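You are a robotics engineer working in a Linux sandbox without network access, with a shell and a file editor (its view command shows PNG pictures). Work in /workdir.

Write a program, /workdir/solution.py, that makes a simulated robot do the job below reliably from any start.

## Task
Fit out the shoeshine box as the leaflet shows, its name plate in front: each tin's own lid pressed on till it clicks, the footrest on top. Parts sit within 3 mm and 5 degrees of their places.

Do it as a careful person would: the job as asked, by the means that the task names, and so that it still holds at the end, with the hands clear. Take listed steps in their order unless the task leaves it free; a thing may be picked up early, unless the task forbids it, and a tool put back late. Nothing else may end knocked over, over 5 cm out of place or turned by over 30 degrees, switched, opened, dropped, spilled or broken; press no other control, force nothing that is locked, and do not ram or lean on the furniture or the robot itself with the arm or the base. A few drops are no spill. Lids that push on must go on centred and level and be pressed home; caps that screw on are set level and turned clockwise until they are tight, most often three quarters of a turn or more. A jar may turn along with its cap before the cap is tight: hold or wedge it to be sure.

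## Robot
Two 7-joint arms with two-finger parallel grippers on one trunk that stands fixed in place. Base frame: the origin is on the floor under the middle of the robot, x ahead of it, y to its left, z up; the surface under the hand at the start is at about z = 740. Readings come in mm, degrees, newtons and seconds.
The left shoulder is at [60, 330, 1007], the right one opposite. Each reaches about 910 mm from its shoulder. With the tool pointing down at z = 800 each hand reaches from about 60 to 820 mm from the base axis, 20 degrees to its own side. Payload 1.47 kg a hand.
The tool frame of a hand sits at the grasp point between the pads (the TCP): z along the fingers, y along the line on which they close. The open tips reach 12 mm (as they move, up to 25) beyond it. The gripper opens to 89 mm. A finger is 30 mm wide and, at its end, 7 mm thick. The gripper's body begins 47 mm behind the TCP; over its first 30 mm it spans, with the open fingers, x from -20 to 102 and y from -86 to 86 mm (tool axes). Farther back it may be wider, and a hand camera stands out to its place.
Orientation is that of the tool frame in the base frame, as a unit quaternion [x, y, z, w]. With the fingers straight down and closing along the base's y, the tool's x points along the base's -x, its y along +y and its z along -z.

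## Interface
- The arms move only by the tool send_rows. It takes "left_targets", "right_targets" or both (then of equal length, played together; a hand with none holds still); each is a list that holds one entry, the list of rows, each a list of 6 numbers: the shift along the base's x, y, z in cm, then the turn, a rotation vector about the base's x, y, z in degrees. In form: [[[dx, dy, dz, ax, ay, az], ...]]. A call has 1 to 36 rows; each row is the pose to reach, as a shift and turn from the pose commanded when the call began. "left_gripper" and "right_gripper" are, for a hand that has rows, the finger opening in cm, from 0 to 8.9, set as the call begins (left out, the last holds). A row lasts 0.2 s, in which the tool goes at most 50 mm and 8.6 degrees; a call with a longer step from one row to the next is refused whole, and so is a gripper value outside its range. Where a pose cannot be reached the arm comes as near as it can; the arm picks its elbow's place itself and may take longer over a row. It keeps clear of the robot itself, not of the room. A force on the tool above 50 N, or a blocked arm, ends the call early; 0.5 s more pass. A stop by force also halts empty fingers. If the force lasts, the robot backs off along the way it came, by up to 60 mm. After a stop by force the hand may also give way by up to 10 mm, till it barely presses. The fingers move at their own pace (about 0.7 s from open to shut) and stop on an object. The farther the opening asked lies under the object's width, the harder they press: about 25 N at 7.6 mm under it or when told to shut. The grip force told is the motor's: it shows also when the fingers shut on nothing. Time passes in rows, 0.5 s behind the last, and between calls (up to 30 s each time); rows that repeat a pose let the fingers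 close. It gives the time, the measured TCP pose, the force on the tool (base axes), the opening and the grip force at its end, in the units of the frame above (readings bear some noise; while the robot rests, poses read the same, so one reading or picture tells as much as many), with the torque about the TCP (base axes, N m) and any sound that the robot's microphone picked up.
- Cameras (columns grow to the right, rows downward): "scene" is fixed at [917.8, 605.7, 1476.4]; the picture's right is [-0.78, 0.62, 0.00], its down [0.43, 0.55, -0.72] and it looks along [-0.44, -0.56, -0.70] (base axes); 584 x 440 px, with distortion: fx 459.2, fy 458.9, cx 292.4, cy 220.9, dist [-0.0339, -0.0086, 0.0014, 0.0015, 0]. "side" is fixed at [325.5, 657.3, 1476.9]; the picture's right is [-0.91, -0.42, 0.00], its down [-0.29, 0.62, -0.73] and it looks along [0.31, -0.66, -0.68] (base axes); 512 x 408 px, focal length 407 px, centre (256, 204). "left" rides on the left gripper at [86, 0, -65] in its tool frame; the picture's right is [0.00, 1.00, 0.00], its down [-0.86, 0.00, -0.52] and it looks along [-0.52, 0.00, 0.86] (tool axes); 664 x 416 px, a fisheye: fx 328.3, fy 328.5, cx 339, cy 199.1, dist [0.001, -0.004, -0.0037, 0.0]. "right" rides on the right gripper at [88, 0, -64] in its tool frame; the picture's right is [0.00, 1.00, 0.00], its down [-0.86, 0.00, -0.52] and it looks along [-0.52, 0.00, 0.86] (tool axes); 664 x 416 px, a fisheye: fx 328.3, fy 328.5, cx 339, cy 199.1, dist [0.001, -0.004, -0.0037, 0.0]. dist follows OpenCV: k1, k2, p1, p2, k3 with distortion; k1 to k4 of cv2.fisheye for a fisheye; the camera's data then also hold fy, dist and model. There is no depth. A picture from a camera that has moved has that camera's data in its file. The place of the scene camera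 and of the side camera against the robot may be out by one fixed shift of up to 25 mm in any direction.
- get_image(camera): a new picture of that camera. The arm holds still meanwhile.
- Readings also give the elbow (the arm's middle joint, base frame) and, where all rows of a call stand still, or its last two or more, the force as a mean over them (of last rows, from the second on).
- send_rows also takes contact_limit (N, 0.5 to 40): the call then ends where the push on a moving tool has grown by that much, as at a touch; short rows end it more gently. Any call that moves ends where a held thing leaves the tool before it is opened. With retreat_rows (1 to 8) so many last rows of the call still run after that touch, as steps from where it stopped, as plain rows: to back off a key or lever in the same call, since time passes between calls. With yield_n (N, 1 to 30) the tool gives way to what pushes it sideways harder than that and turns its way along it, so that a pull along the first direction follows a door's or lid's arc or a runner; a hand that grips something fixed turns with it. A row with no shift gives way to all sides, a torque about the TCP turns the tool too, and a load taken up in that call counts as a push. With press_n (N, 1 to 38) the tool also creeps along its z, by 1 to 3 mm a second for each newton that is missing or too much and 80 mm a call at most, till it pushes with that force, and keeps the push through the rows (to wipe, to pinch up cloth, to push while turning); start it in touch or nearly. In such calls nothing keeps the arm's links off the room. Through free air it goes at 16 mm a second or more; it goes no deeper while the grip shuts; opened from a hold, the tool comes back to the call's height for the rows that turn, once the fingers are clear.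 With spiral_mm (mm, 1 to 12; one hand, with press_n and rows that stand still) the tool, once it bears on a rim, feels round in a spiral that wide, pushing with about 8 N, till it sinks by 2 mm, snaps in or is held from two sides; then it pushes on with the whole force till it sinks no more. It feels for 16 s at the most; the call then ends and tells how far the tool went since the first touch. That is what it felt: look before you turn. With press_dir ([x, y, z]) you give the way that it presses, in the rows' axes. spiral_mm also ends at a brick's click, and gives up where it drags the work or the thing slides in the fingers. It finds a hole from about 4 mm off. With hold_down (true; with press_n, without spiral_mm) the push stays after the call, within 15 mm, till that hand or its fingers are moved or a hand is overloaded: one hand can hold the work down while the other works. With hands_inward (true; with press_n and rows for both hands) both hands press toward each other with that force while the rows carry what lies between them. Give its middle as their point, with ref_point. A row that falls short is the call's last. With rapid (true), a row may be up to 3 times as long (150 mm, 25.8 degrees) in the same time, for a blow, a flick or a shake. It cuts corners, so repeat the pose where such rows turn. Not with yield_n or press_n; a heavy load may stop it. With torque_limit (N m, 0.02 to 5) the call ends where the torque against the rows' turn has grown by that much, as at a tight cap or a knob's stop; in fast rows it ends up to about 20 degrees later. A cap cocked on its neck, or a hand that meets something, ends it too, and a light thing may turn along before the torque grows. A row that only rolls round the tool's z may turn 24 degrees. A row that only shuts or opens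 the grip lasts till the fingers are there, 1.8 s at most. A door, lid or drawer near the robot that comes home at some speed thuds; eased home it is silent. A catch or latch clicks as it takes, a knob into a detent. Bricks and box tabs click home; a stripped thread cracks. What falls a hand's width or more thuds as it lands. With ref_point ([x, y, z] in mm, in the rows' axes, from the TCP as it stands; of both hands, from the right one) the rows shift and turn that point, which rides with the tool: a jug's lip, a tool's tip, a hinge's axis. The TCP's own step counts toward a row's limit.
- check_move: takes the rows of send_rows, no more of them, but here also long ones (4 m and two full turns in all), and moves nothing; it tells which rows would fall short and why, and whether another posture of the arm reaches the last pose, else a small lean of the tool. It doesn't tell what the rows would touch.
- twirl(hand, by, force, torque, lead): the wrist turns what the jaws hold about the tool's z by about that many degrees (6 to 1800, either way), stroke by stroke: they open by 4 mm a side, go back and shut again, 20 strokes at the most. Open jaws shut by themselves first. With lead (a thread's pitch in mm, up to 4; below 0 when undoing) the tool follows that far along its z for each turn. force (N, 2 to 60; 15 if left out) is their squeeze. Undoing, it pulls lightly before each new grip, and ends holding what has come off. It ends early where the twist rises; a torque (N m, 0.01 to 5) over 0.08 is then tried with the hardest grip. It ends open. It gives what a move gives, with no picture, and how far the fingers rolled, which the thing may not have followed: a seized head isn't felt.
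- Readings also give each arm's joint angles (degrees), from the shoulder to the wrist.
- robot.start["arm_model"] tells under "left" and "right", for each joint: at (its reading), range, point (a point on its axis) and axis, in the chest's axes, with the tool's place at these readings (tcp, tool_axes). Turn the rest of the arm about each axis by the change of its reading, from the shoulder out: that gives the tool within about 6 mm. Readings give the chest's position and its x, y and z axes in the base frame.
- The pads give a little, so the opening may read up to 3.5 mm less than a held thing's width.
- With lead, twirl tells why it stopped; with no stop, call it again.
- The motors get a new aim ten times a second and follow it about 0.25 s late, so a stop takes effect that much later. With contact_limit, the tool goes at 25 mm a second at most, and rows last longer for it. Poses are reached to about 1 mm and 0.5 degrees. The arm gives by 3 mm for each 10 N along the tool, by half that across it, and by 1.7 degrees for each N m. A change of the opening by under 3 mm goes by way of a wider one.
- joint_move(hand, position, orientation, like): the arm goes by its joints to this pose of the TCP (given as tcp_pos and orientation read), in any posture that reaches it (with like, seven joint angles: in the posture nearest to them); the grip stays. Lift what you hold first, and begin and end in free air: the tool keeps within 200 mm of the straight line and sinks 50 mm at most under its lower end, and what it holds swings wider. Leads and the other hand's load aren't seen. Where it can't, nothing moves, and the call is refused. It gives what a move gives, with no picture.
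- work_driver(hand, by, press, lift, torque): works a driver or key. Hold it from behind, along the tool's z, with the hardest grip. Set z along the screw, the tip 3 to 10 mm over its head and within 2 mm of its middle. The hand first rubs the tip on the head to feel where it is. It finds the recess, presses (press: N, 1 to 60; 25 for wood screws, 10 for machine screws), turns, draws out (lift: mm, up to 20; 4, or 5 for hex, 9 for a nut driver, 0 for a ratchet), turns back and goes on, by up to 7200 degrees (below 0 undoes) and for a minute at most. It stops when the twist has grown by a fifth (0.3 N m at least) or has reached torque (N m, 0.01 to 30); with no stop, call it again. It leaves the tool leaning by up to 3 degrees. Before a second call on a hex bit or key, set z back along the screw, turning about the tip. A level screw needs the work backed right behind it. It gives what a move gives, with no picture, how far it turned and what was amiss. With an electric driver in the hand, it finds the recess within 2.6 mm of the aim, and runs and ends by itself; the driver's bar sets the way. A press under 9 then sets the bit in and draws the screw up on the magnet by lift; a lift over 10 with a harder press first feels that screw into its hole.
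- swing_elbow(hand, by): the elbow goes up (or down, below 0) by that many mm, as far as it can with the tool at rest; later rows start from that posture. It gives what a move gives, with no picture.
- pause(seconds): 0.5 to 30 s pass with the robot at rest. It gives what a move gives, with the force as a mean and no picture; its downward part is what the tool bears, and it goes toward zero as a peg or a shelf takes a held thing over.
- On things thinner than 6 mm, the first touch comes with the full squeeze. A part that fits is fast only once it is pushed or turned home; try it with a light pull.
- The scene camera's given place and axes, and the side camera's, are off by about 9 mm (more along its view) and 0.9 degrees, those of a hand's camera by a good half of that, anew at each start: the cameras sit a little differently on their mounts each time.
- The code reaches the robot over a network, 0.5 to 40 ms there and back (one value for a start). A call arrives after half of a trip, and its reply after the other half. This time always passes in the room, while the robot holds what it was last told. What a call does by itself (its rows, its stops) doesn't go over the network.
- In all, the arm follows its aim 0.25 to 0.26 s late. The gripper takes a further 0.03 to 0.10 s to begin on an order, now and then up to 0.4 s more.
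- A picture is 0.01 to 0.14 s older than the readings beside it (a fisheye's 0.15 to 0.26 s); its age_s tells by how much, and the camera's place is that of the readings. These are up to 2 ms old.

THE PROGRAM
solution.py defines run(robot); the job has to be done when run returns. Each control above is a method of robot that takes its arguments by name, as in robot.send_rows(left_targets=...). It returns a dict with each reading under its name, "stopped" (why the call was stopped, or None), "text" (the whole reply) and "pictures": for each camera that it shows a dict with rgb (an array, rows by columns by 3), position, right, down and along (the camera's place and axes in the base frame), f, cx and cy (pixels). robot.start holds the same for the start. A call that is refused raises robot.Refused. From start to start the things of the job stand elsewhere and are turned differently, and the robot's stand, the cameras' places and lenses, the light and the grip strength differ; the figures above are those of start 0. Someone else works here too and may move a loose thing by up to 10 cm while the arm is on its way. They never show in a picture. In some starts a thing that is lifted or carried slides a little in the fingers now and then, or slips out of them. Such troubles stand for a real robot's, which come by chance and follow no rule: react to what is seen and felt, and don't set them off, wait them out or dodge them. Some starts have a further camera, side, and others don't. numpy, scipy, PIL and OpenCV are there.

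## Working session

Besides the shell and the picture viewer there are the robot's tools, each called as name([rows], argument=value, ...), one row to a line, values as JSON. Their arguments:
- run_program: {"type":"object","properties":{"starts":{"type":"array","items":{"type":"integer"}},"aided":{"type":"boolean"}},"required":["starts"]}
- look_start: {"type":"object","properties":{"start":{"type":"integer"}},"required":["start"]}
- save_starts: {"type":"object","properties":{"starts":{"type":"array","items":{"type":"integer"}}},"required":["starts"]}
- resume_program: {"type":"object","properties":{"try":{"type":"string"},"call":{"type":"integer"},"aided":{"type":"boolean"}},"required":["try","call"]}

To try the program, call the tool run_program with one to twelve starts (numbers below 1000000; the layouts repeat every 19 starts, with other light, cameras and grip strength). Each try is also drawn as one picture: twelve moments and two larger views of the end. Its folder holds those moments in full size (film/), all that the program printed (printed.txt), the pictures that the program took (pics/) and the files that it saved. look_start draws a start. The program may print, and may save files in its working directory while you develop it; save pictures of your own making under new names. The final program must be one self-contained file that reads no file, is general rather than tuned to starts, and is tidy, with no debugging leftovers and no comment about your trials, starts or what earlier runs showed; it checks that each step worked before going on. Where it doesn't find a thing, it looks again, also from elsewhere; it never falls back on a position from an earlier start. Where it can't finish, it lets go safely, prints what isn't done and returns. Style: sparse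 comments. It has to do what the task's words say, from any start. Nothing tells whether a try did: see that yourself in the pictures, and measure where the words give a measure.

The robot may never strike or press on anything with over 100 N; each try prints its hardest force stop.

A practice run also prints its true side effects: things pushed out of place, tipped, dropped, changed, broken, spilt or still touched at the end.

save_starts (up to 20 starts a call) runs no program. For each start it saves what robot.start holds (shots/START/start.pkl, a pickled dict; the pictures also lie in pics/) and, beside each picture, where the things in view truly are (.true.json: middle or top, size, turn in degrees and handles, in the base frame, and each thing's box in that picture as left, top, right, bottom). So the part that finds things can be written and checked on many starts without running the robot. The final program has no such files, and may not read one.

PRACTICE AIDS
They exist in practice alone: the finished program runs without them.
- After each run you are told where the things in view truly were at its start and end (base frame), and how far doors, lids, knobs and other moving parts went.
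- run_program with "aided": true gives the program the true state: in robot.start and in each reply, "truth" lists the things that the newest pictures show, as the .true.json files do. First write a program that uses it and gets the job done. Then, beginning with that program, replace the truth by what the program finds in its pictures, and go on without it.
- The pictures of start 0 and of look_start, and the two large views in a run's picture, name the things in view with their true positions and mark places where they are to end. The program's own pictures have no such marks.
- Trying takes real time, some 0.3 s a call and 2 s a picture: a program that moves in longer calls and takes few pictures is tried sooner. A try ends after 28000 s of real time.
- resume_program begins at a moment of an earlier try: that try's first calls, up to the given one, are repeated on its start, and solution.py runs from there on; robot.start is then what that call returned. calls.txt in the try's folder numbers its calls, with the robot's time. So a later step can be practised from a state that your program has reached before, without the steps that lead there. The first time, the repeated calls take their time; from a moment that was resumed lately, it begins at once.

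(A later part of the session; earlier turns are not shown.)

```bash
cd /workdir && cat src/a_geo.py src/b_models.py
```

```text
"""Fits out the shoeshine box as its leaflet shows.

Lengths are in mm, angles in degrees; a pose is a 4x4 matrix in the base frame.
"""
import itertools
from collections import Counter

import cv2
import numpy as np
from scipy.ndimage import distance_transform_edt, gaussian_filter
from scipy.optimize import linprog
from scipy.spatial import KDTree
from scipy.spatial.transform import Rotation

X, Y, Z = np.eye(3)
TABLE_Z, BOARD_Z = 740.0, 749.0


class Hopeless(Exception):
    """The job cannot go on."""


class Trouble(Exception):
    """A move went wrong, and can be tried again."""


class Dropped(Trouble):
    def __init__(self, part):
        super().__init__(f'the {part.name} slipped out of the fingers')
        self.part = part


# ---------------------------------------------------------------- poses

def rot(*vector):
    return Rotation.from_rotvec(np.squeeze(vector), degrees=True).as_matrix()


def turn_of(R):
    return Rotation.from_matrix(R[..., :3, :3]).as_rotvec(degrees=True)


def pose(p=(0, 0, 0), R=np.eye(3)):
    p, R = np.asarray(p, float), np.asarray(R, float)
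    T = np.zeros(np.broadcast_shapes(p.shape[:-1], R.shape[:-2]) + (4, 4))
    T[..., :3, :3], T[..., :3, 3], T[..., 3, 3] = R, p, 1
    return T


def spin(*vector):
    return pose(R=rot(*vector))


def inv(T):
    return np.linalg.inv(T)


def apply(T, points):
    points = np.asarray(points, float)
    return points @ T[:3, :3].T + T[:3, 3]


def placed(poses, points):
    return points @ poses[..., :3, :3].swapaxes(-1, -2) + poses[..., None, :3, 3]


def raised(T, height):
    return pose(Z * height) @ T


def backed(tool, distance):
    return tool @ pose(-Z * distance)


def nudged(T, step, about):
    """T shifted by step[:3] and turned by step[3:] about a point."""
    R = rot(step[3:])
    return pose(about + step[:3] - R @ about, R) @ T


def unit(v):
    return v / np.maximum(np.linalg.norm(v, axis=-1, keepdims=True), 1e-9)


def angle(a, b):
    return np.degrees(np.arccos(np.clip(np.sum(unit(a) * unit(b), -1), -1, 1)))


def heading(v):
    return np.degrees(np.arctan2(v[..., 1], v[..., 0]))


def wrap(a, middle=0):
    return middle + (a - middle + 180) % 360 - 180


# ---------------------------------------------------------------- shapes

# Each material's colour in shade, in plain light and in glare, and how far its hue strays.
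COLOURS = {
    'mat': ((60, 68, 51), (101, 117, 87), (134, 154, 111), 0.024),
    'board': ((85, 67, 43), (150, 120, 78), (183, 147, 94), 0.020),
    'wood': ((46, 23, 8), (116, 74, 48), (155, 116, 92), 0.055),
    'cream': ((64, 49, 29), (135, 111, 72), (240, 218, 163), 0.030),
    'beech': ((86, 59, 29), (157, 118, 73), (208, 176, 134), 0.033),
    'black': ((22, 19, 16), (48, 45, 41), (150, 146, 131), 0.045),
    'tan': ((110, 52, 18), (153, 80, 33), (185, 135, 105), 0.040),
    'oxblood': ((50, 16, 16), (82, 33, 32), (125, 95, 88), 0.045),
    'steel': ((60, 50, 38), (110, 94, 72), (200, 192, 170), 0.080),
    'white': ((100, 90, 74), (170, 162, 142), (270, 263, 236), 0.028),
    'blue': ((22, 42, 72), (46, 85, 130), (130, 150, 170), 0.065),
    'tan lid': ((95, 45, 10), (185, 105, 42), (245, 215, 185), 0.055),
    'oxblood lid': ((70, 18, 16), (145, 48, 42), (240, 205, 190), 0.075),
}
MATERIALS = ('unknown', *COLOURS)


def loft(rings, materials):
    """A body through rings of corners, bottom first; a material for each end and band."""
    if isinstance(materials, str):
        materials = [materials] * (len(rings) + 1)
    return np.array(rings, float), [MATERIALS.index(m) for m in materials]


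def block(x, y, z, material, corner=0):
    x, y = sorted(x), sorted(y)
    outline = []
    for k, (i, j) in enumerate(((1, 1), (0, 1), (0, 0), (1, 0))):
        for a in np.radians(90 * k + np.linspace(0, 90, 5 if corner else 1)):
            outline.append((x[i] + corner * (np.cos(a) + 1 - 2 * i),
                            y[j] + corner * (np.sin(a) + 1 - 2 * j)))
    return loft([[(*p, h) for p in outline] for h in z], material)


def lathe(profile, materials, y=0, sides=28):
    a = np.arange(sides) * 2 * np.pi / sides
    return loft([np.c_[r * np.cos(a), y + r * np.sin(a), np.full(sides, z)] for r, z in profile], materials)


def moved(T, body):
    return apply(T, body[0]), body[1]


def both(half):
    return -half, half


class Shape:
    """Convex solids for ray casting, with points sampled along edges and over faces."""

    def __init__(self, bodies, spacing=3.0, marks=(), hollow=(0, 0)):
        self.solids, edges, faces = [], [], []
        for rings, materials in bodies:
            self._add(rings, materials, spacing, edges, faces)
        self.corners = np.concatenate([rings.reshape(-1, 3) for rings, _ in bodies])
        self.centre = (self.corners.min(0) + self.corners.max(0)) / 2
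        self.radius = np.linalg.norm(self.corners - self.centre, axis=1).max()
        if not spacing:
            return
        edges, faces = np.array(edges), np.array(faces)
        point, _, n1, n2 = edges[:, :12].reshape(-1, 4, 3).transpose(1, 0, 2)
        seam = np.zeros(len(edges), bool)
        for n, m in ((n1, n2), (n2, n1)):
            probe = point + 0.3 * unit(n - m * np.sum(n * m, 1)[:, None]) - 0.1 * m
            seam |= (self.material_at(probe) == edges[:, 13]) & (np.sum(n * m, 1) < 0.5)
        edges = edges[~seam]
        for y, r, z in marks:
            a = np.arange(0, 2 * np.pi, min(spacing / r, 0.4))
            edges = np.r_[edges, [[r * np.cos(t), y + r * np.sin(t), z, -np.sin(t), np.cos(t), 0,
                                   *Z, *Z, 1, 0] for t in a]]
        self.edges = edges
        self.faces = faces[self.material_at(faces[:, :3] + 0.3 * faces[:, 3:6]) < 0]
        self.surface = np.r_[edges[:, :3], self.faces[::len(self.faces) // 400 + 1, :3]]
        within = np.linalg.norm(self.surface[:, :2], axis=1) < hollow[0]
        self.surface[within, 2] = np.maximum(self.surface[within, 2], hollow[1])

    def _add(self, rings, materials, spacing, edges, faces):
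        ahead = np.roll(rings, -1, 1)
        up = unit(np.cross(rings[0, 1] - rings[0, 0], rings[0, 2] - rings[0, 1]))
        sides = unit(np.cross(ahead[1:] - rings[:-1], rings[1:] - ahead[:-1]))
        normals = np.concatenate([[sides[0] * 0 - up], sides, [sides[0] * 0 + up]])
        for b, side in enumerate(sides):
            low, high = rings[b], rings[b + 1]
            if (high[0] - low[0]) @ up > 0.01:
                n, at = np.r_[side, [-up, up]], np.r_[low, [low[0], high[0]]]
                middle = (low + high).mean(0) / 2
                self.solids.append((n, np.sum(n * at, 1), middle,
                                    np.linalg.norm(np.r_[low, high] - middle, axis=1).max(),
                                    np.array([materials[b + 1]] * len(side) + [materials[b], materials[b + 2]])))
        if not spacing:
            return

        def spots(length, gap):
            n = max(1, round(length / gap))
            return (np.arange(n) + 0.5) / n

        def edge(a, b, n1, n2, m1, m2):
            length = np.linalg.norm(b - a)
            sharp = m1 != m2 or n1 @ n2 < 0.75
            edges.extend([*(a + t * (b - a)), *unit(b - a), *n1, *n2, sharp, m1]
                         for t in spots(length, spacing) if length > 1.2)

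        def face(a, b, c, d, normal, material):
            area = np.linalg.norm(np.cross(d - a, c - b)) / 2
            s = spots(max(np.linalg.norm(b - a), np.linalg.norm(d - c)), spacing * 1.5)
            t = spots(np.linalg.norm(c + d - a - b) / 2, spacing * 1.5)
            for i, j in itertools.product(s, t):
                width = (1 - j) * np.linalg.norm(b - a) + j * np.linalg.norm(d - c)
                share = 2 * width / (np.linalg.norm(b - a) + np.linalg.norm(d - c)) / len(s) / len(t)
                faces.append([*((1 - j) * (a + i * (b - a)) + j * (c + i * (d - c))), *normal,
                              area * share, material])

        for k in range(rings.shape[1]):
            for b in range(len(rings)):
                edge(rings[b, k], ahead[b, k], normals[b, k], normals[b + 1, k], *materials[b:b + 2])
            for b in range(1, len(rings)):
                edge(rings[b - 1, k], rings[b, k], normals[b, k - 1], normals[b, k], materials[b], materials[b])
                face(rings[b - 1, k], ahead[b - 1, k], rings[b, k], ahead[b, k], normals[b, k], materials[b])
            for b in (0, -1):
                middle = rings[b].mean(0)
                face(rings[b, k], ahead[b, k], middle, middle, normals[b, k], materials[b])

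    def material_at(self, points, margin=0.0):
        found = np.full(len(points), -1)
        for normals, offsets, _, _, materials in self.solids:
            found[(points @ normals.T < offsets + margin).all(1)] = materials[0]
        return found


class Thing:
    def __init__(self, name, shape, T=None):
        self.name, self.shape, self.T = name, shape, T
        self.kind, self.tops = name.split()[-1], (None,)

    @property
    def centre(self):
        return apply(self.T, self.shape.centre)


def cast(things, origin, rays, margin=0.0):
    """Distance along unit rays to the first solid that they meet, and its material."""
    origin = np.broadcast_to(origin, rays.shape)
    depth, material = np.full(len(rays), np.inf), np.zeros(len(rays), int)

    def passing(o, d, middle, radius):
        to = middle - o
        along = np.einsum('ij,ij->i', to, d)
        return np.flatnonzero((np.einsum('ij,ij->i', to, to) - along ** 2 < (radius + 2 * margin) ** 2)
                              & (along > -radius))

    for thing in things:
        near = passing(origin, rays, thing.centre, thing.shape.radius)
        o, d = apply(inv(thing.T), origin[near]), rays[near] @ thing.T[:3, :3]
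        for normals, offsets, middle, radius, materials in thing.shape.solids if len(near) else ():
            i = passing(o, d, middle, radius)
            slope = normals @ d[i].T + 1e-12
            t = ((offsets + margin)[:, None] - normals @ o[i].T) / slope
            enters = np.where(slope < 0, t, -np.inf)
            first, last = enters.max(0), np.where(slope > 0, t, np.inf).min(0)
            hit = (first < last) & (first > 0) & (first < depth[near[i]])
            depth[near[i[hit]]], material[near[i[hit]]] = first[hit], materials[enters[:, hit].argmax(0)]
    return depth, material


# ---------------------------------------------------------------- the things of the job

FLOOR, SOCKET_Y, POST_LENGTH, LID_SEAT = 8.0, 147.7, 135.0, 13.0
RAILS = [(135, 0), (115, 335), (115, -335)]
CELLS = {'black': (-43, 90), 'tan': (-43, 0), 'oxblood': (-43, -90)}


def box_shape():
    bodies = [block(both(83), both(132), (0, FLOOR), 'wood')]
    for s in (-1, 1):
        bodies += [block((83 * s, 92 * s), both(141), (0, 50), 'wood'),
                   block(both(83), (132 * s, 141 * s), (0, 50), 'wood'),
                   block(both(29), (154.4 * s, 161 * s), (0, 50), 'wood')]
        for t in (-1, 1):
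            bodies += [block((20.75 * t, 29 * t), (141 * s, 154.4 * s), (0, 50), 'wood'),
                       block((3.7 * t, 8.7 * t), (127 * s, 132 * s), (FLOOR, 44.5), 'wood')]
            bodies += [block((78 * s, 83 * s), (y + 3.7 * t, y + 8.7 * t), (FLOOR, 44.5), 'wood') for y in both(45)]
    return Shape(bodies, 4.0)


def divider_shape(half, notches, mouth):
    cuts = [-half] + [y + d for y in notches for d in both(3.5)] + [half]
    return Shape([block(both(3), both(half), sorted((20, 40 - mouth)), 'cream')]
                 + [block(both(3), cuts[i:i + 2], sorted((20, mouth)), 'cream') for i in range(0, len(cuts), 2)])


def tin_shapes(colour):
    """A tin, its lid, and the two as one."""
    def lid(z, *below):
        paint = colour if colour == 'black' else f'{colour} lid'
        return Shape([*below, lathe([(25.4, z), (25.6, z + 10)], paint)], marks=[(0, r, z + 10) for r in (20.9, 22.2)],
                     hollow=(0, 0) if below else (25, 6.8))

    foot, paints = [(21.5, 0), (24.1, 3.5), (24.1, 12.2)], ['steel', 'steel', colour, 'steel']
    return {f'{colour} tin': Shape([lathe(foot + [(22.6, 20), (21.8, 20.3)], paints + ['steel', colour])]),
            f'{colour} lid': lid(0), f'closed {colour} tin': lid(LID_SEAT, lathe(foot, paints))}


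def bench_shape():
    bodies = [block((-450, 400), both(580), (-39, -9), 'mat'),
              block((-175, 365), both(450), (-9, 0), 'board'),
              moved(pose((169, 0, 0), rot(0, 30, 0)), block((0, 4), both(207), (0, 306), 'unknown')),
              block((167, 330), both(207), (0, 3), 'unknown')]
    for (x, y), gap, half in zip(RAILS + [(30, 225), (30, -225)], (3.7, 3.7, 3.7, 7, 7), (90, 50, 50, 20, 20)):
        bodies += [block((x + s * gap, x + s * (gap + 8)), (y - half, y + half), (0, 12), 'black') for s in (-1, 1)]
    return Shape(bodies, 0)


BOX, BENCH = box_shape(), bench_shape()
# Where a divider's notches lie along it, and at which edge they open.
NOTCHES = {'long divider': (both(45), 40), 'short divider': ([0], 0)}
SHAPES = {
    'long divider': divider_shape(131.2, *NOTCHES['long divider']),
    'short divider': divider_shape(82.2, *NOTCHES['short divider']),
    **tin_shapes('black'), **tin_shapes('tan'), **tin_shapes('oxblood'),
    'brush': Shape([block(both(14.3), both(30), (0, 18.5), 'black', 6),
                    block(both(16.6), both(32.6), (18.5, 41), 'beech', 8)]),
    'bottle': Shape([lathe([(17, 0), (17, 12.3), (17, 52), (17, 62), (11, 70.7), (13, 70.7), (13, 92)],
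                           ['white', 'white', 'blue', 'white', 'white', 'blue', 'blue', 'blue'])]),
    'dauber': Shape([lathe([(14, 0), (16.4, 2.8), (16.4, 15), (17.8, 15), (17.8, 26), (9.8, 32), (9.5, 41),
                            (12.8, 47.2), (13, 63.3), (9.2, 69.5)], ['black'] * 3 + ['beech'] * 8)]),
    'post': Shape([block(both(20), both(6), (0, POST_LENGTH), 'wood'),
                   lathe([(4.35, POST_LENGTH), (4.35, 149), (2.5, 154)], 'cream', sides=12)]),
    'footrest': Shape([block(both(20.8), both(167), (0, 14), 'wood', 10), block(both(16), both(120), (14, 16), 'black')],
                      marks=[(y, 5.25, 14) for y in both(SOCKET_Y)]),
}


UPRIGHT, UPSIDE_DOWN, ON_X, ON_Y = np.eye(3), rot(180, 0, 0), rot(0, 90, 0), rot(90, 0, 0)
# The ways in which each kind of part can lie; it is set aside in the first.
LIES = {
    'divider': [ON_X, UPRIGHT],
    'tin': [UPRIGHT, UPRIGHT, UPRIGHT, UPSIDE_DOWN, ON_Y],
    'lid': [UPRIGHT, UPRIGHT, UPSIDE_DOWN],
    'brush': [UPRIGHT, UPRIGHT, UPSIDE_DOWN, ON_X],
    'bottle': [UPRIGHT, ON_Y],
    'dauber': [UPRIGHT, rot(97, 0, 0)],
    'post': [ON_Y, ON_Y, UPRIGHT, ON_X],
    'footrest': [UPRIGHT, UPRIGHT, UPSIDE_DOWN, ON_X],
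}
MIDDLES = {'divider': 20, 'tin': 10, 'lid': 5, 'post': POST_LENGTH / 2, 'footrest': 7}
ROUND = ('tin', 'lid', 'bottle', 'dauber')

# The leaflet's steps: each part with its place in the box, whose name plate faces along -x.
STEPS = [
    [('long divider', pose((0, 0, FLOOR)))],
    [('short divider', pose((0, y, FLOOR), rot(0, 0, 90))) for y in both(45)],
    [(f'{colour} tin', pose((*cell, FLOOR))) for colour, cell in CELLS.items()],
    [(f'{colour} lid', pose((*cell, FLOOR + LID_SEAT))) for colour, cell in CELLS.items()],
    [('brush', pose((43, -90, FLOOR))), ('dauber', pose((43, 90, FLOOR))), ('bottle', pose((43, 0, FLOOR)))],
    [('post', pose((0, y, FLOOR))) for y in both(SOCKET_Y)],
    [('footrest', pose((0, 0, FLOOR + POST_LENGTH)))],
]
# How far above its seat a part meets what it has to fit into.
ENTRY = {'divider': 40, 'lid': 7, 'post': 42, 'footrest': 19}


def twins(kind):
    """The turns that leave a part looking the same."""
    return pose(R=rot(np.outer(np.arange(0, 360, 15 if kind in ROUND else 180), Z)))


# ---------------------------------------------------------------- the gripper and its grasps

def tip_of(width):
    """How far the finger tips reach beyond the TCP."""
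    return np.sqrt(55 ** 2 - (width / 2 - 9) ** 2) - 30


HAND = [(both(20), both(53), (-80, -47)), (both(38), both(53), (-135, -80)), ((-55, -35), both(30), (-125, -85)),
        ((35, 107), both(15), (-125, -72)), (both(45), both(45), (-290, -135))]
FINGER = [(both(15), (0, 7), (-45, 0)), (both(9), (7, 13), (-45, -10)),
          (both(15), (4, 30), (-58, -45)), (both(15), (4, 47), (-85, -58))]


def finger_bodies(width):
    return [block(x, side * (np.array(y) + width / 2), np.array(z) + tip_of(width), 'unknown')
            for x, y, z in FINGER for side in (-1, 1)]


def skin(blocks, gap):
    points = []
    for spans in blocks:
        grid = np.stack(np.meshgrid(*[np.linspace(a, b, int(np.ceil((b - a) / gap)) + 1) for a, b in spans]), -1)
        points.append(grid[np.any(grid[..., None] == np.array(spans), axis=(-1, -2))])
    return np.concatenate(points)


HAND_SKIN, FINGER_SKIN = skin(HAND, 28), np.r_[skin(FINGER[:2], 7.5), skin(FINGER[2:], 11)]


def finger_skin(width):
    points = FINGER_SKIN + (0, width / 2, tip_of(width))
    return np.r_[points, points * (1, -1, 1)]


class Grasp:
    """The tool's pose in the frame of a part, and the part's width there."""

    def __init__(self, T, width, cost=0.0):
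        self.T, self.width, self.cost = T, width, cost


def pinches(width, closing, side, deepest, tilts=(0,), cost=0.0):
    """Grasps that come from a side, each tilted about the closing axis, whose tips get as far as a deepest point."""
    grasps = []
    for point, tilt, y in itertools.product(deepest, sorted({*tilts, *np.negative(tilts)}), (closing, -closing)):
        z = rot(y * tilt) @ -side
        x = np.cross(y, z)
        tip = point + 15 * x * np.clip(2 * x @ side, -1, 1)
        tip = tip + side * (15 * abs(x @ side) - (tip - point) @ side)
        grasps.append(Grasp(pose(tip - z * tip_of(width), np.c_[x, y, z]), width, cost + (tilt / 70) ** 2))
    return grasps


def grasp_table():
    few, some, many = (0, 15), (0, 15, 30, 45), (0, 15, 30, 45, 60)

    def divider(on_top, on_face):
        return (pinches(6, X, Z, [(0, y, 24) for y in on_top], (0, 12, 24, 36, 48))
                + pinches(6, X, -Z, [(0, y, 16) for y in on_top], (0, 30), 1)
                + pinches(40, Z, X, [(-2, y, 20) for y in on_face], cost=1))

    tin = (pinches(48, Y, Z, [(0, 0, 6)], many) + pinches(48, Y, -Z, [(0, 0, 16)], some, 0.5)
           + pinches(48, Y, X, [(-10, 0, 8)], some, 1))
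    lid = (pinches(51.4, Y, Z, [(0, 0, 2)], some) + pinches(51.4, Y, -Z, [(0, 0, 8)], some, 0.5)
           + pinches(51.4, Y, Z, [(0, 0, 4)], cost=1.5) + pinches(51.4, Y, X, [(-10, 0, 5)], some, 1))
    table = {
        'long divider': divider((0, 18, 72), (0, 72)),
        'short divider': divider((0, 30, 48), (30, 55)),
        'brush': (pinches(34, X, Z, [(0, 0, 24)], many) + pinches(66, Y, Z, [(0, 0, 24)], many, 0.5)
                  + pinches(34, X, -Z, [(0, 0, 37)], some, 1) + pinches(66, Y, X, [(-8, 0, 30)], some, 1)
                  + pinches(34, X, Y, [(0, 10, 30)], some, 1)),
        'bottle': (pinches(26, Y, Z, [(0, 0, 75)], many) + pinches(34, Y, Z, [(0, 0, 47)], many, 0.3)
                   + pinches(34, Y, X, [(-10, 0, 30), (-10, 0, 50)], some, 0.6)
                   + pinches(26, Y, X, [(-9, 0, 82)], some, 1) + pinches(34, Y, -Z, [(0, 0, 20)], some, 1)),
        'dauber': (pinches(26, Y, Z, [(0, 0, 48)], many) + pinches(26, Y, X, [(-9, 0, 55)], some, 0.6)
                   + pinches(36, Y, X, [(-10, 0, 20)], some, 1) + pinches(36, Y, -Z, [(0, 0, 27)], some, 1)),
        'post': (pinches(40, X, Y, [(0, -4.5, z) for z in (75, 95)], many) + pinches(40, X, Y, [(0, -4.5, 115)], many, 0.5)
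                 + pinches(40, X, Y, [(0, -4.5, z) for z in (25, 50)], (0, 30), 0.5)
                 + pinches(40, X, Y, [(0, -2, z) for z in (50, 95)], (0, 30), 2)
                 + pinches(12, Y, X, [(0, 0, z) for z in (75, 105)], many, 0.3)
                 + pinches(40, X, Z, [(0, 0, 115)], some, 0.2) + pinches(12, Y, Z, [(0, 0, 115)], some, 0.2)
                 + pinches(40, X, -Z, [(0, 0, 20)], some, 1)),
        'footrest': (pinches(42, X, Z, [(0, 0, 2)], some) + pinches(42, X, Z, [(0, 0, 6)], cost=0.5)
                     + pinches(42, X, Z, [(0, 35, 2)], some, 1) + pinches(42, X, Z, [(0, 35, 6)], cost=1.5)
                     + pinches(42, X, Z, [(0, 75, 2), (0, 75, 6)], cost=3)
                     + pinches(42, X, -Z, [(0, 0, 13), (0, 35, 13)], few, 1)
                     + pinches(16, Z, X, [(0, 0, 8), (0, 35, 8)], few, 1)),
    }
    for colour in CELLS:
        table.update({f'{colour} tin': tin, f'{colour} lid': lid,
                      f'closed {colour} tin': [Grasp(raised(g.T, LID_SEAT), g.width, g.cost) for g in lid]})
    body = Shape([block(*spans, 'unknown') for spans in HAND], 0)
    return {name: [g for g in grasps if body.material_at(apply(inv(g.T), SHAPES[name].edges[::3, :3]), 6).max() < 0]
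            for name, grasps in table.items()}


GRASPS = grasp_table()
```

```bash
cd /workdir && cat src/c_view.py | head -330
```

```text
# ---------------------------------------------------------------- pictures

HUE_LOW, HUE_STEP, HUE_CELLS = np.array([-0.9, -0.7, 2.4]), np.array([0.0125, 0.0175, 0.15]), (200, 130, 24)


def hue(rgb):
    r, g, b = np.moveaxis(np.log(np.maximum(rgb, 0) + 6), -1, 0)
    return np.stack([r - g, g - b, (r + g + b) / 3], -1)


def colour_table():
    """Log likelihood of each colour under each material."""
    axes = [low + step * np.arange(n) for low, step, n in zip(HUE_LOW, HUE_STEP, HUE_CELLS)]
    t = np.linspace(-1, 1, 41)
    share = np.exp(-2 * t * t) / np.exp(-2 * t * t).sum()
    table = []
    for *colours, stray in COLOURS.values():
        line = hue(np.stack([np.interp(t, (-1, 0, 1), c) for c in np.transpose(colours)], 1))
        bells = [np.exp(-0.5 * ((axis - line[:, k, None]) / s) ** 2) / (2.5 * s)
                 for k, (axis, s) in enumerate(zip(axes, (stray, 1.3 * stray, 0.2)))]
        table.append(np.log(np.einsum('t,ti,tj,tk->ijk', share, *bells, optimize=True) + 0.3).ravel())
    return np.array([np.max(table, 0) - 0.5] + table, np.float32)


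LIKELIHOOD = colour_table()


class View:
    """A fisheye picture; mount holds the camera's shift and turn against its given place."""

    def __init__(self, picture, mount, tool, width):
        self.picture, self.mount, self.tool = picture, mount, tool
        u, _, v = np.linalg.svd(np.array([picture['right'], picture['down'], picture['along']], float).T)
        self.given = pose(picture['position'], u @ v)
        self.focus = np.array([picture['f'], picture.get('fy', picture['f'])])
        self.middle = np.array([picture['cx'], picture['cy']])
        self.lens = [float(k) for k in picture['dist']]
        self.rgb = cv2.GaussianBlur(picture['rgb'].astype(np.float32), (0, 0), 0.7)
        self.rgb *= 110 / np.median(self.rgb[::4, ::4])
        self.hand = Thing('hand', Shape(finger_bodies(width), 0), tool)
        self.cells = self.grain = None
        self.balance = np.ones(3)
        self.place()

    def place(self, step=0.0):
        fix = self.mount + step
        self.T = self.given @ pose(fix[:3], rot(fix[3:]))
        self.eye, self.layers, self.backdrop = self.T[:3, 3], {}, None

    def _bend(self, t):
        k, t2 = self.lens, t * t
        return 1 + t2 * (k[0] + t2 * (k[1] + t2 * (k[2] + t2 * k[3])))

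    def pixels(self, x, y, z):
        r = np.sqrt(x * x + y * y) + 1e-6
        t = np.minimum(np.arctan2(r, z), 1.5)
        scale = t * self._bend(t) / r
        return (x * scale * float(self.focus[0]) + float(self.middle[0]),
                y * scale * float(self.focus[1]) + float(self.middle[1]))

    def project(self, points):
        return np.stack(self.pixels(*((points - self.eye) @ self.T[:3, :3]).T), -1)

    def rays(self, pixels):
        m = (pixels - self.middle) / self.focus
        t = d = np.linalg.norm(m, axis=-1) + 1e-9
        for _ in range(4):
            t = d / self._bend(t)
        return np.c_[m * (np.sin(t) / d)[:, None], np.cos(t)] @ self.T[:3, :3].T

    def shows(self, pixels):
        size = np.array(self.rgb.shape[1::-1])
        return ((pixels > 4) & (pixels < size - 5)).all(-1) & (np.linalg.norm(pixels - self.middle, axis=-1) < 325)

    def set_backdrop(self, things):
        """Notes, at half size, what the known things leave unexplained in the picture."""
        key = [(id(t), t.T.tobytes()) for t in things]
        if key == self.backdrop:
            return
        rgb = self.rgb[::2, ::2]
        if not self.layers:
            grid = np.mgrid[:rgb.shape[0], :rgb.shape[1]][::-1].reshape(2, -1).T * 2.0
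            self.grid = self.rays(grid).astype(np.float32)
            self.free = np.where(self.shows(grid), cast([self.hand], self.eye, self.grid, 3.0)[0], 0)
        self.depth, material = self.free.astype(np.float32), np.zeros(len(self.free), int)
        for k, thing in zip(key, things):
            if k not in self.layers:
                depth, kind = cast([thing], self.eye, self.grid)
                hit = np.flatnonzero(depth < np.inf)
                self.layers[k] = hit, depth[hit].astype(np.float32), kind[hit].astype(np.uint8)
            hit, depth, kind = self.layers[k]
            front = depth < self.depth[hit]
            self.depth[hit[front]], material[hit[front]] = depth[front], kind[front]
        self.layers, self.backdrop = {k: self.layers[k] for k in key}, key
        rgb = rgb.reshape(-1, 3)
        ground = np.flatnonzero(np.isin(material, (1, 2, 3)) & (self.depth < 550))[::5]
        if len(ground) > 200:
            ground = ground[material[ground] < 3] if np.sum(material[ground] < 3) > 500 else ground
            ratio = np.array([c[1] for c in COLOURS.values()])[material[ground] - 1] / (rgb[ground] + 1)
            self.balance = np.median(ratio / ratio[:, 1:2], 0) * np.median(ratio[:, 1])
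        cells = np.clip(np.rint((hue(rgb * self.balance) - HUE_LOW) / HUE_STEP), 0, np.array(HUE_CELLS) - 1).astype(int)
        self.cells = np.ravel_multi_index(cells.T, HUE_CELLS)
        self.explained = LIKELIHOOD[material, self.cells]

    def gain(self, material, at):
        return np.clip(LIKELIHOOD[material, self.cells[at]] - self.explained[at], -2.5, 2.5)

    def edge_grain(self):
        """Strength and doubled angle of the edge at each pixel, as a vector."""
        if self.grain is None:
            tinted = 2.5 * self.rgb - 1.5 * self.rgb.mean(2, keepdims=True)
            level = self.rgb.mean(2, keepdims=True) + 60
            gx, gy = (cv2.Sobel(tinted, -1, k, 1 - k, scale=0.125) / level for k in (1, 0))
            grain = np.dstack([(gx * gx - gy * gy).sum(2), 2 * (gx * gy).sum(2)])
            power = (gx * gx + gy * gy).sum(2)
            grain /= (0.5 * (power + cv2.dilate(power, np.ones((5, 5)))) + 0.05 ** 2)[..., None]
            self.grain = cv2.GaussianBlur(grain, (0, 0), 1.0).reshape(-1, 2).T.copy()
        return self.grain

    def locate(self, x, y, z):
        """For points in the camera's frame: their pixel, its half-size cell, and whether they are in sight."""
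        u, v = self.pixels(x, y, z)
        h, w = self.rgb.shape[:2]
        at = (np.clip(v * 0.5 + 0.5, 0, (h - 1) // 2).astype(int) * ((w + 1) // 2)
              + np.clip(u * 0.5 + 0.5, 0, (w - 1) // 2).astype(int))
        return u, v, at, (self.depth[at] + 5) ** 2 > x * x + y * y + z * z

    def edges_in_sight(self, thing, others):
        """The thing's edge samples that show, their pixels and their normals in the picture."""
        edges = thing.shape.edges
        to_eye = apply(inv(thing.T), self.eye) - edges[:, :3]
        a, b = (np.sum(edges[:, k:k + 3] * to_eye, 1) > 0 for k in (6, 9))
        edges = edges[(a ^ b) | (a & b & (edges[:, 12] > 0))]
        points = apply(thing.T, edges[:, :3])
        pixels = self.project(points)
        along = self.project(apply(thing.T, edges[:, :3] + edges[:, 3:6])) - pixels
        far, rays = np.linalg.norm(points - self.eye, axis=1), unit(points - self.eye)
        keep = self.shows(pixels) & (np.linalg.norm(along, axis=1) * far > 0.25 * self.focus[0])
        edges, pixels, along, far, rays = (v[keep] for v in (edges, pixels, along, far, rays))
        keep = ((cast([thing] + [o for o in others if o is not thing], self.eye, rays)[0] > far - 1.5)
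                & (cast([self.hand], self.eye, rays, 2.0)[0] > far))
        return edges[keep], pixels[keep], unit(along[keep]) @ [[0, 1], [-1, 0]]

    def edge_near(self, pixels, normals, spread):
        """The likeliest edge across each point: its offset along the normal and its weight."""
        steps = np.arange(-np.ceil(2.5 * spread) - 2, np.ceil(2.5 * spread) + 2.1, 0.5)
        line = pixels[:, None] + steps[:, None] * normals[:, None]
        profile = sum(cv2.remap(self.rgb, (line + k * normals[:, None, ::-1] * (1, -1)).astype(np.float32),
                                None, cv2.INTER_CUBIC, borderMode=cv2.BORDER_REPLICATE) for k in (-1.3, 0, 1.3)) / 3
        change = profile[:, 2:] - profile[:, :-2]
        slope = np.linalg.norm(change, axis=2) + np.linalg.norm(change - change.mean(2, keepdims=True), axis=2)
        slope /= profile[:, 1:-1].mean(2) + 60
        before, peak, after = slope[:, :-2], slope[:, 1:-1], slope[:, 2:]
        offset = steps[2:-2] + 0.25 * (before - after) / np.minimum(before - 2 * peak + after, -1e-9)
        weight = np.where((peak > before) & (peak >= after), peak ** 2 / (peak ** 2 + 0.06 ** 2), 0)
        best = (weight * np.exp(-0.5 * (steps[2:-2] / spread) ** 2)).argmax(1)[:, None]
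        weight = np.take_along_axis(weight, best, 1)[:, 0]
        return np.take_along_axis(offset, best, 1)[:, 0] * (weight > 0), weight


# How freely a fit may shift a thing along, and turn it about, three axes.
FREE = np.array([5, 5, 2, 3, 3, 5])
RESTING = np.array([5, 5, 0.003, 0.002, 0.002, 5])
IN_HAND = np.array([0.3, 0.02, 0.3, 0.02, 0.3, 0.02])
MOUNT_SPREAD = np.array([5, 5, 8, 0.5, 0.5, 0.5])
MOUNT_TRIM = np.array([0.1, 0.1, 0.001, 0.001, 0.001, 0.001])


def fit(thing, views, others, spreads=(4, 2.5, 1.5, 1), freedom=FREE, axes=np.eye(3), mounts=(), play=MOUNT_SPREAD):
    """Moves the thing (and the listed camera mounts) till its edges lie on those in the views.

    Returns the share of its outline that the pictures bear out.
    """
    start, about, step, support = thing.T, thing.centre, np.zeros(6), 0.0
    given, prior = np.concatenate([step, *mounts]), 1 / np.r_[freedom, np.tile(play, len(mounts))] ** 2
    for spread in spreads:
        rows, misses, weights = [], [], []
        for view in views:
            edges, pixels, normals = view.edges_in_sight(thing, others)
            if len(edges) < 4:
                continue
            points = apply(thing.T, edges[:, :3])
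            zoom = max(1, 220 / np.median(np.linalg.norm(points - view.eye, axis=1)))
            pull = np.stack([np.sum((view.project(points + 0.1 * e) - pixels) * normals, 1) * 10 for e in np.eye(3)], 1)
            row = np.zeros((len(points), len(prior)))
            row[:, :6] = np.c_[pull @ axes, np.radians(np.cross(points - thing.centre, pull)) @ axes]
            for k, mount in enumerate(mounts):
                if mount is view.mount:
                    R = view.T[:3, :3]
                    row[:, 6 * k + 6:6 * k + 12] = -np.c_[pull @ R, np.radians(np.cross(points - view.eye, pull)) @ R]
            offset, weight = view.edge_near(pixels, normals, spread * zoom)
            rows.append(row / zoom)
            misses.append(offset / zoom)
            weights.append(weight)
        if not rows:
            return 0.0
        rows, misses, weights = np.concatenate(rows), np.concatenate(misses), np.concatenate(weights)
        now, change = np.concatenate([step, *mounts]) - given, np.zeros(len(prior))
        for _ in range(6):
            w = weights / (1 + ((misses - rows @ change) / (0.6 * spread)) ** 2) ** 2
            change = np.linalg.solve(rows.T @ (rows * w[:, None]) + np.diag(prior), rows.T @ (w * misses) - prior * now)
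        support = np.mean(weights * np.exp(-0.5 * ((misses - rows @ change) / 0.8) ** 2))
        step += change[:6]
        thing.T = nudged(start, np.r_[axes @ step[:3], axes @ step[3:]], about)
        for k, mount in enumerate(mounts):
            mount += change[6 * k + 6:6 * k + 12]
        for view in views if mounts else ():
            view.place()
    return support


def measure(thing, views, others):
    """Fits a thing as it would rest on the others, unless a free fit is far better."""
    others = [o for o in others if o is not thing]
    views = [v for v in views if np.linalg.norm(v.eye - thing.centre) < 500]
    relief, start = Relief(others), thing.T
    results = [(0.7 * fit(thing, views, others, (3, 2, 1.5, 1)), thing.T)]
    for thing.T in (start, thing.T):
        for spreads in ((3, 2), (1.5, 1)):
            thing.T = relief.settled(thing.shape, thing.T)
            support = fit(thing, views, others, spreads, RESTING)
        results.append((support, thing.T))
    support, thing.T = max(results, key=lambda result: result[0])
    return support


def notches_shown(divider, views, others):
    """Above zero if the views show gaps where the pose has the notches, and none across from them."""
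    notches, mouth = NOTCHES[divider.name]
    inward = np.sign(20 - mouth)
    samples = np.array([[x, y, mouth + inward * depth, *normal] for y in notches for x, depth, normal in
                        [(x, 0, -inward * Z) for x in (-1, 0, 1)] + [(3 * s, d, s * X) for s in (-1, 1) for d in (4, 9, 14)]])
    samples = np.r_[samples, samples * (1, 1, -1, 1, 1, -1) + (0, 0, 40, 0, 0, 0)]
    sign, total = np.repeat((1, -1), len(samples) // 2), 0.0
    points, normals, along = apply(divider.T, samples[:, :3]), samples[:, 3:] @ divider.T[:3, :3].T, 8 * divider.T[:3, 1]
    for view in views:
        far, rays = np.linalg.norm(points - view.eye, axis=1), unit(points - view.eye)
        pixels = np.array([view.project(points + k * along) for k in (-1, 0, 1)], np.float32)
        seen = view.shows(pixels).all(0) & (cast([view.hand, *others], view.eye, rays)[0] > far + 1)
        before, at, after = cv2.remap(view.rgb, pixels, None, cv2.INTER_LINEAR)
        gap = np.minimum(*(np.linalg.norm(at - side, axis=1) / (np.linalg.norm(side, axis=1) + 30) for side in (before, after)))
        total += np.sum(seen * sign * np.maximum(-np.sum(rays * normals, 1) - 0.2, 0) * (200 / far) ** 2
                        * (np.minimum(gap, 0.25) - 0.08))
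    return total


def top_shown(thing, views, others):
    """Above zero if a tin or lid shows polish or lettering where the pose has its top, and none on its underside."""
    disc = np.mgrid[-15:16, -15:16, :1].reshape(3, -1).T
    disc, total = disc[np.linalg.norm(disc, axis=1) < 15], 0.0
    for view in views:
        slant, far = unit(view.eye - thing.centre) @ thing.T[:3, 2], np.linalg.norm(view.eye - thing.centre)
        points = apply(thing.T, disc + thing.shape.centre * (1 + np.sign(slant)))
        pixels = view.project(points).astype(np.float32)
        seen = view.shows(pixels) & (cast([view.hand, *others], view.eye, unit(points - view.eye), 2.0)[0] > far - 25)
        if abs(slant) < 0.5 or far > 340 or seen.mean() < 0.5:
            continue
        sharp, soft = (cv2.remap(rgb, pixels[None, seen], None, cv2.INTER_LINEAR)[0] * view.balance
                       for rgb in (view.rgb, cv2.GaussianBlur(view.rgb, (0, 0), 660 / far)))
        if thing.kind == 'lid' or 'closed' in thing.name:
            top = np.percentile(abs(sharp - soft).mean(1), 75) > 5
        else:
            red, _, blue = np.median(sharp, 0)
            top = blue < max(52, 0.76 * red)
        total += slant * (1.5 if top else -1) * (200 / far) ** 2
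    return total


def tell_ends(thing, views, others):
    """Turns a nearly symmetric part end for end if the views bear that out better."""
    if thing.kind not in MIDDLES:
        return
    flip = nudged(np.eye(4), np.array([0, 0, 0, 0, 180, 0]), Z * MIDDLES[thing.kind])
    if thing.kind in ('divider', 'tin', 'lid'):
        wrong = (notches_shown if thing.kind == 'divider' else top_shown)(thing, views, others) < 0
    else:
        edges = thing.shape.edges
        odd = KDTree(edges[:, :3]).query(apply(flip, edges[:, :3]))[0] > 2.2
        colour, outline, _ = rate(thing.shape, np.array([thing.T, thing.T @ flip]), views, edges=edges[odd])
        wrong = np.argmax(outline + 0.1 * colour)
    if wrong:
        thing.T = thing.T @ flip
        measure(thing, views, others)


def rate(shape, poses, views, detail=1.0, edges=None):
    """How well colours and edges in the views bear out each pose, and how much of it they show."""
    pick = np.random.default_rng(0)
    share = np.cumsum(shape.faces[:, 6])
    count = int(160 * detail)
    faces = shape.faces[np.searchsorted(share, (np.arange(count) + pick.random(count)) / count * share[-1])]
    edges = shape.edges if edges is None else edges
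    edges = pick.permutation(edges)[:int(detail * min(len(edges), 900) * (detail > 0.4))]
    faces, edges = faces.astype(np.float32), edges.astype(np.float32)
    colour, outline, sight = np.zeros((3, len(poses)))
    for view in views:
        centres = poses[:, :3, :3] @ shape.centre + poses[:, :3, 3]
        far = np.linalg.norm(centres - view.eye, axis=1)
        near = np.flatnonzero((far < 520) & (angle(centres - view.eye, view.T[:3, 2])
                                             < 52 + np.degrees(shape.radius / far)))
        if not len(near):
            continue
        T = (inv(view.T) @ poses[near]).astype(np.float32)
        eye = -np.einsum('nji,nj->ni', T[:, :3, :3], T[:, :3, 3])
        trust = np.minimum(1, (300 / far[near]) ** 2)

        def towards(samples, k):
            return eye @ samples[:, k:k + 3].T - np.sum(samples[:, :3] * samples[:, k:k + 3], 1)

        def seen_from(points, mask):
            return [(T[:, k, :3] @ points.T + T[:, k, 3:])[mask] for k in range(3)]

        slant = towards(faces, 3) / far[near, None]
        i, j = np.nonzero(slant > 0)
        _, _, at, seen = view.locate(*seen_from(faces[:, :3], slant > 0))
        area = slant[i, j] * seen
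        colour[near] += trust * np.bincount(i, area * view.gain(faces[j, 7].astype(int), at), len(near)) * 4 / count
        in_sight = np.bincount(i, area, len(near)) / np.maximum(np.bincount(i, slant[i, j], len(near)), 1e-6)
        sight[near] += trust * in_sight
        if len(edges):
            a, b = towards(edges, 6) > 0, towards(edges, 9) > 0
            drawn = (a ^ b) | (a & b & (edges[:, 12] > 0))
            i = np.nonzero(drawn)[0]
            u, v, _, seen = view.locate(*seen_from(edges[:, :3], drawn))
            du, dv = view.pixels(*seen_from(edges[:, :3] + edges[:, 3:6], drawn))
            du, dv = du - u, dv - v
            h, w = view.rgb.shape[:2]
            at = np.clip(v + 0.5, 0, h - 1).astype(int) * w + np.clip(u + 0.5, 0, w - 1).astype(int)
            c, s = view.edge_grain()
```

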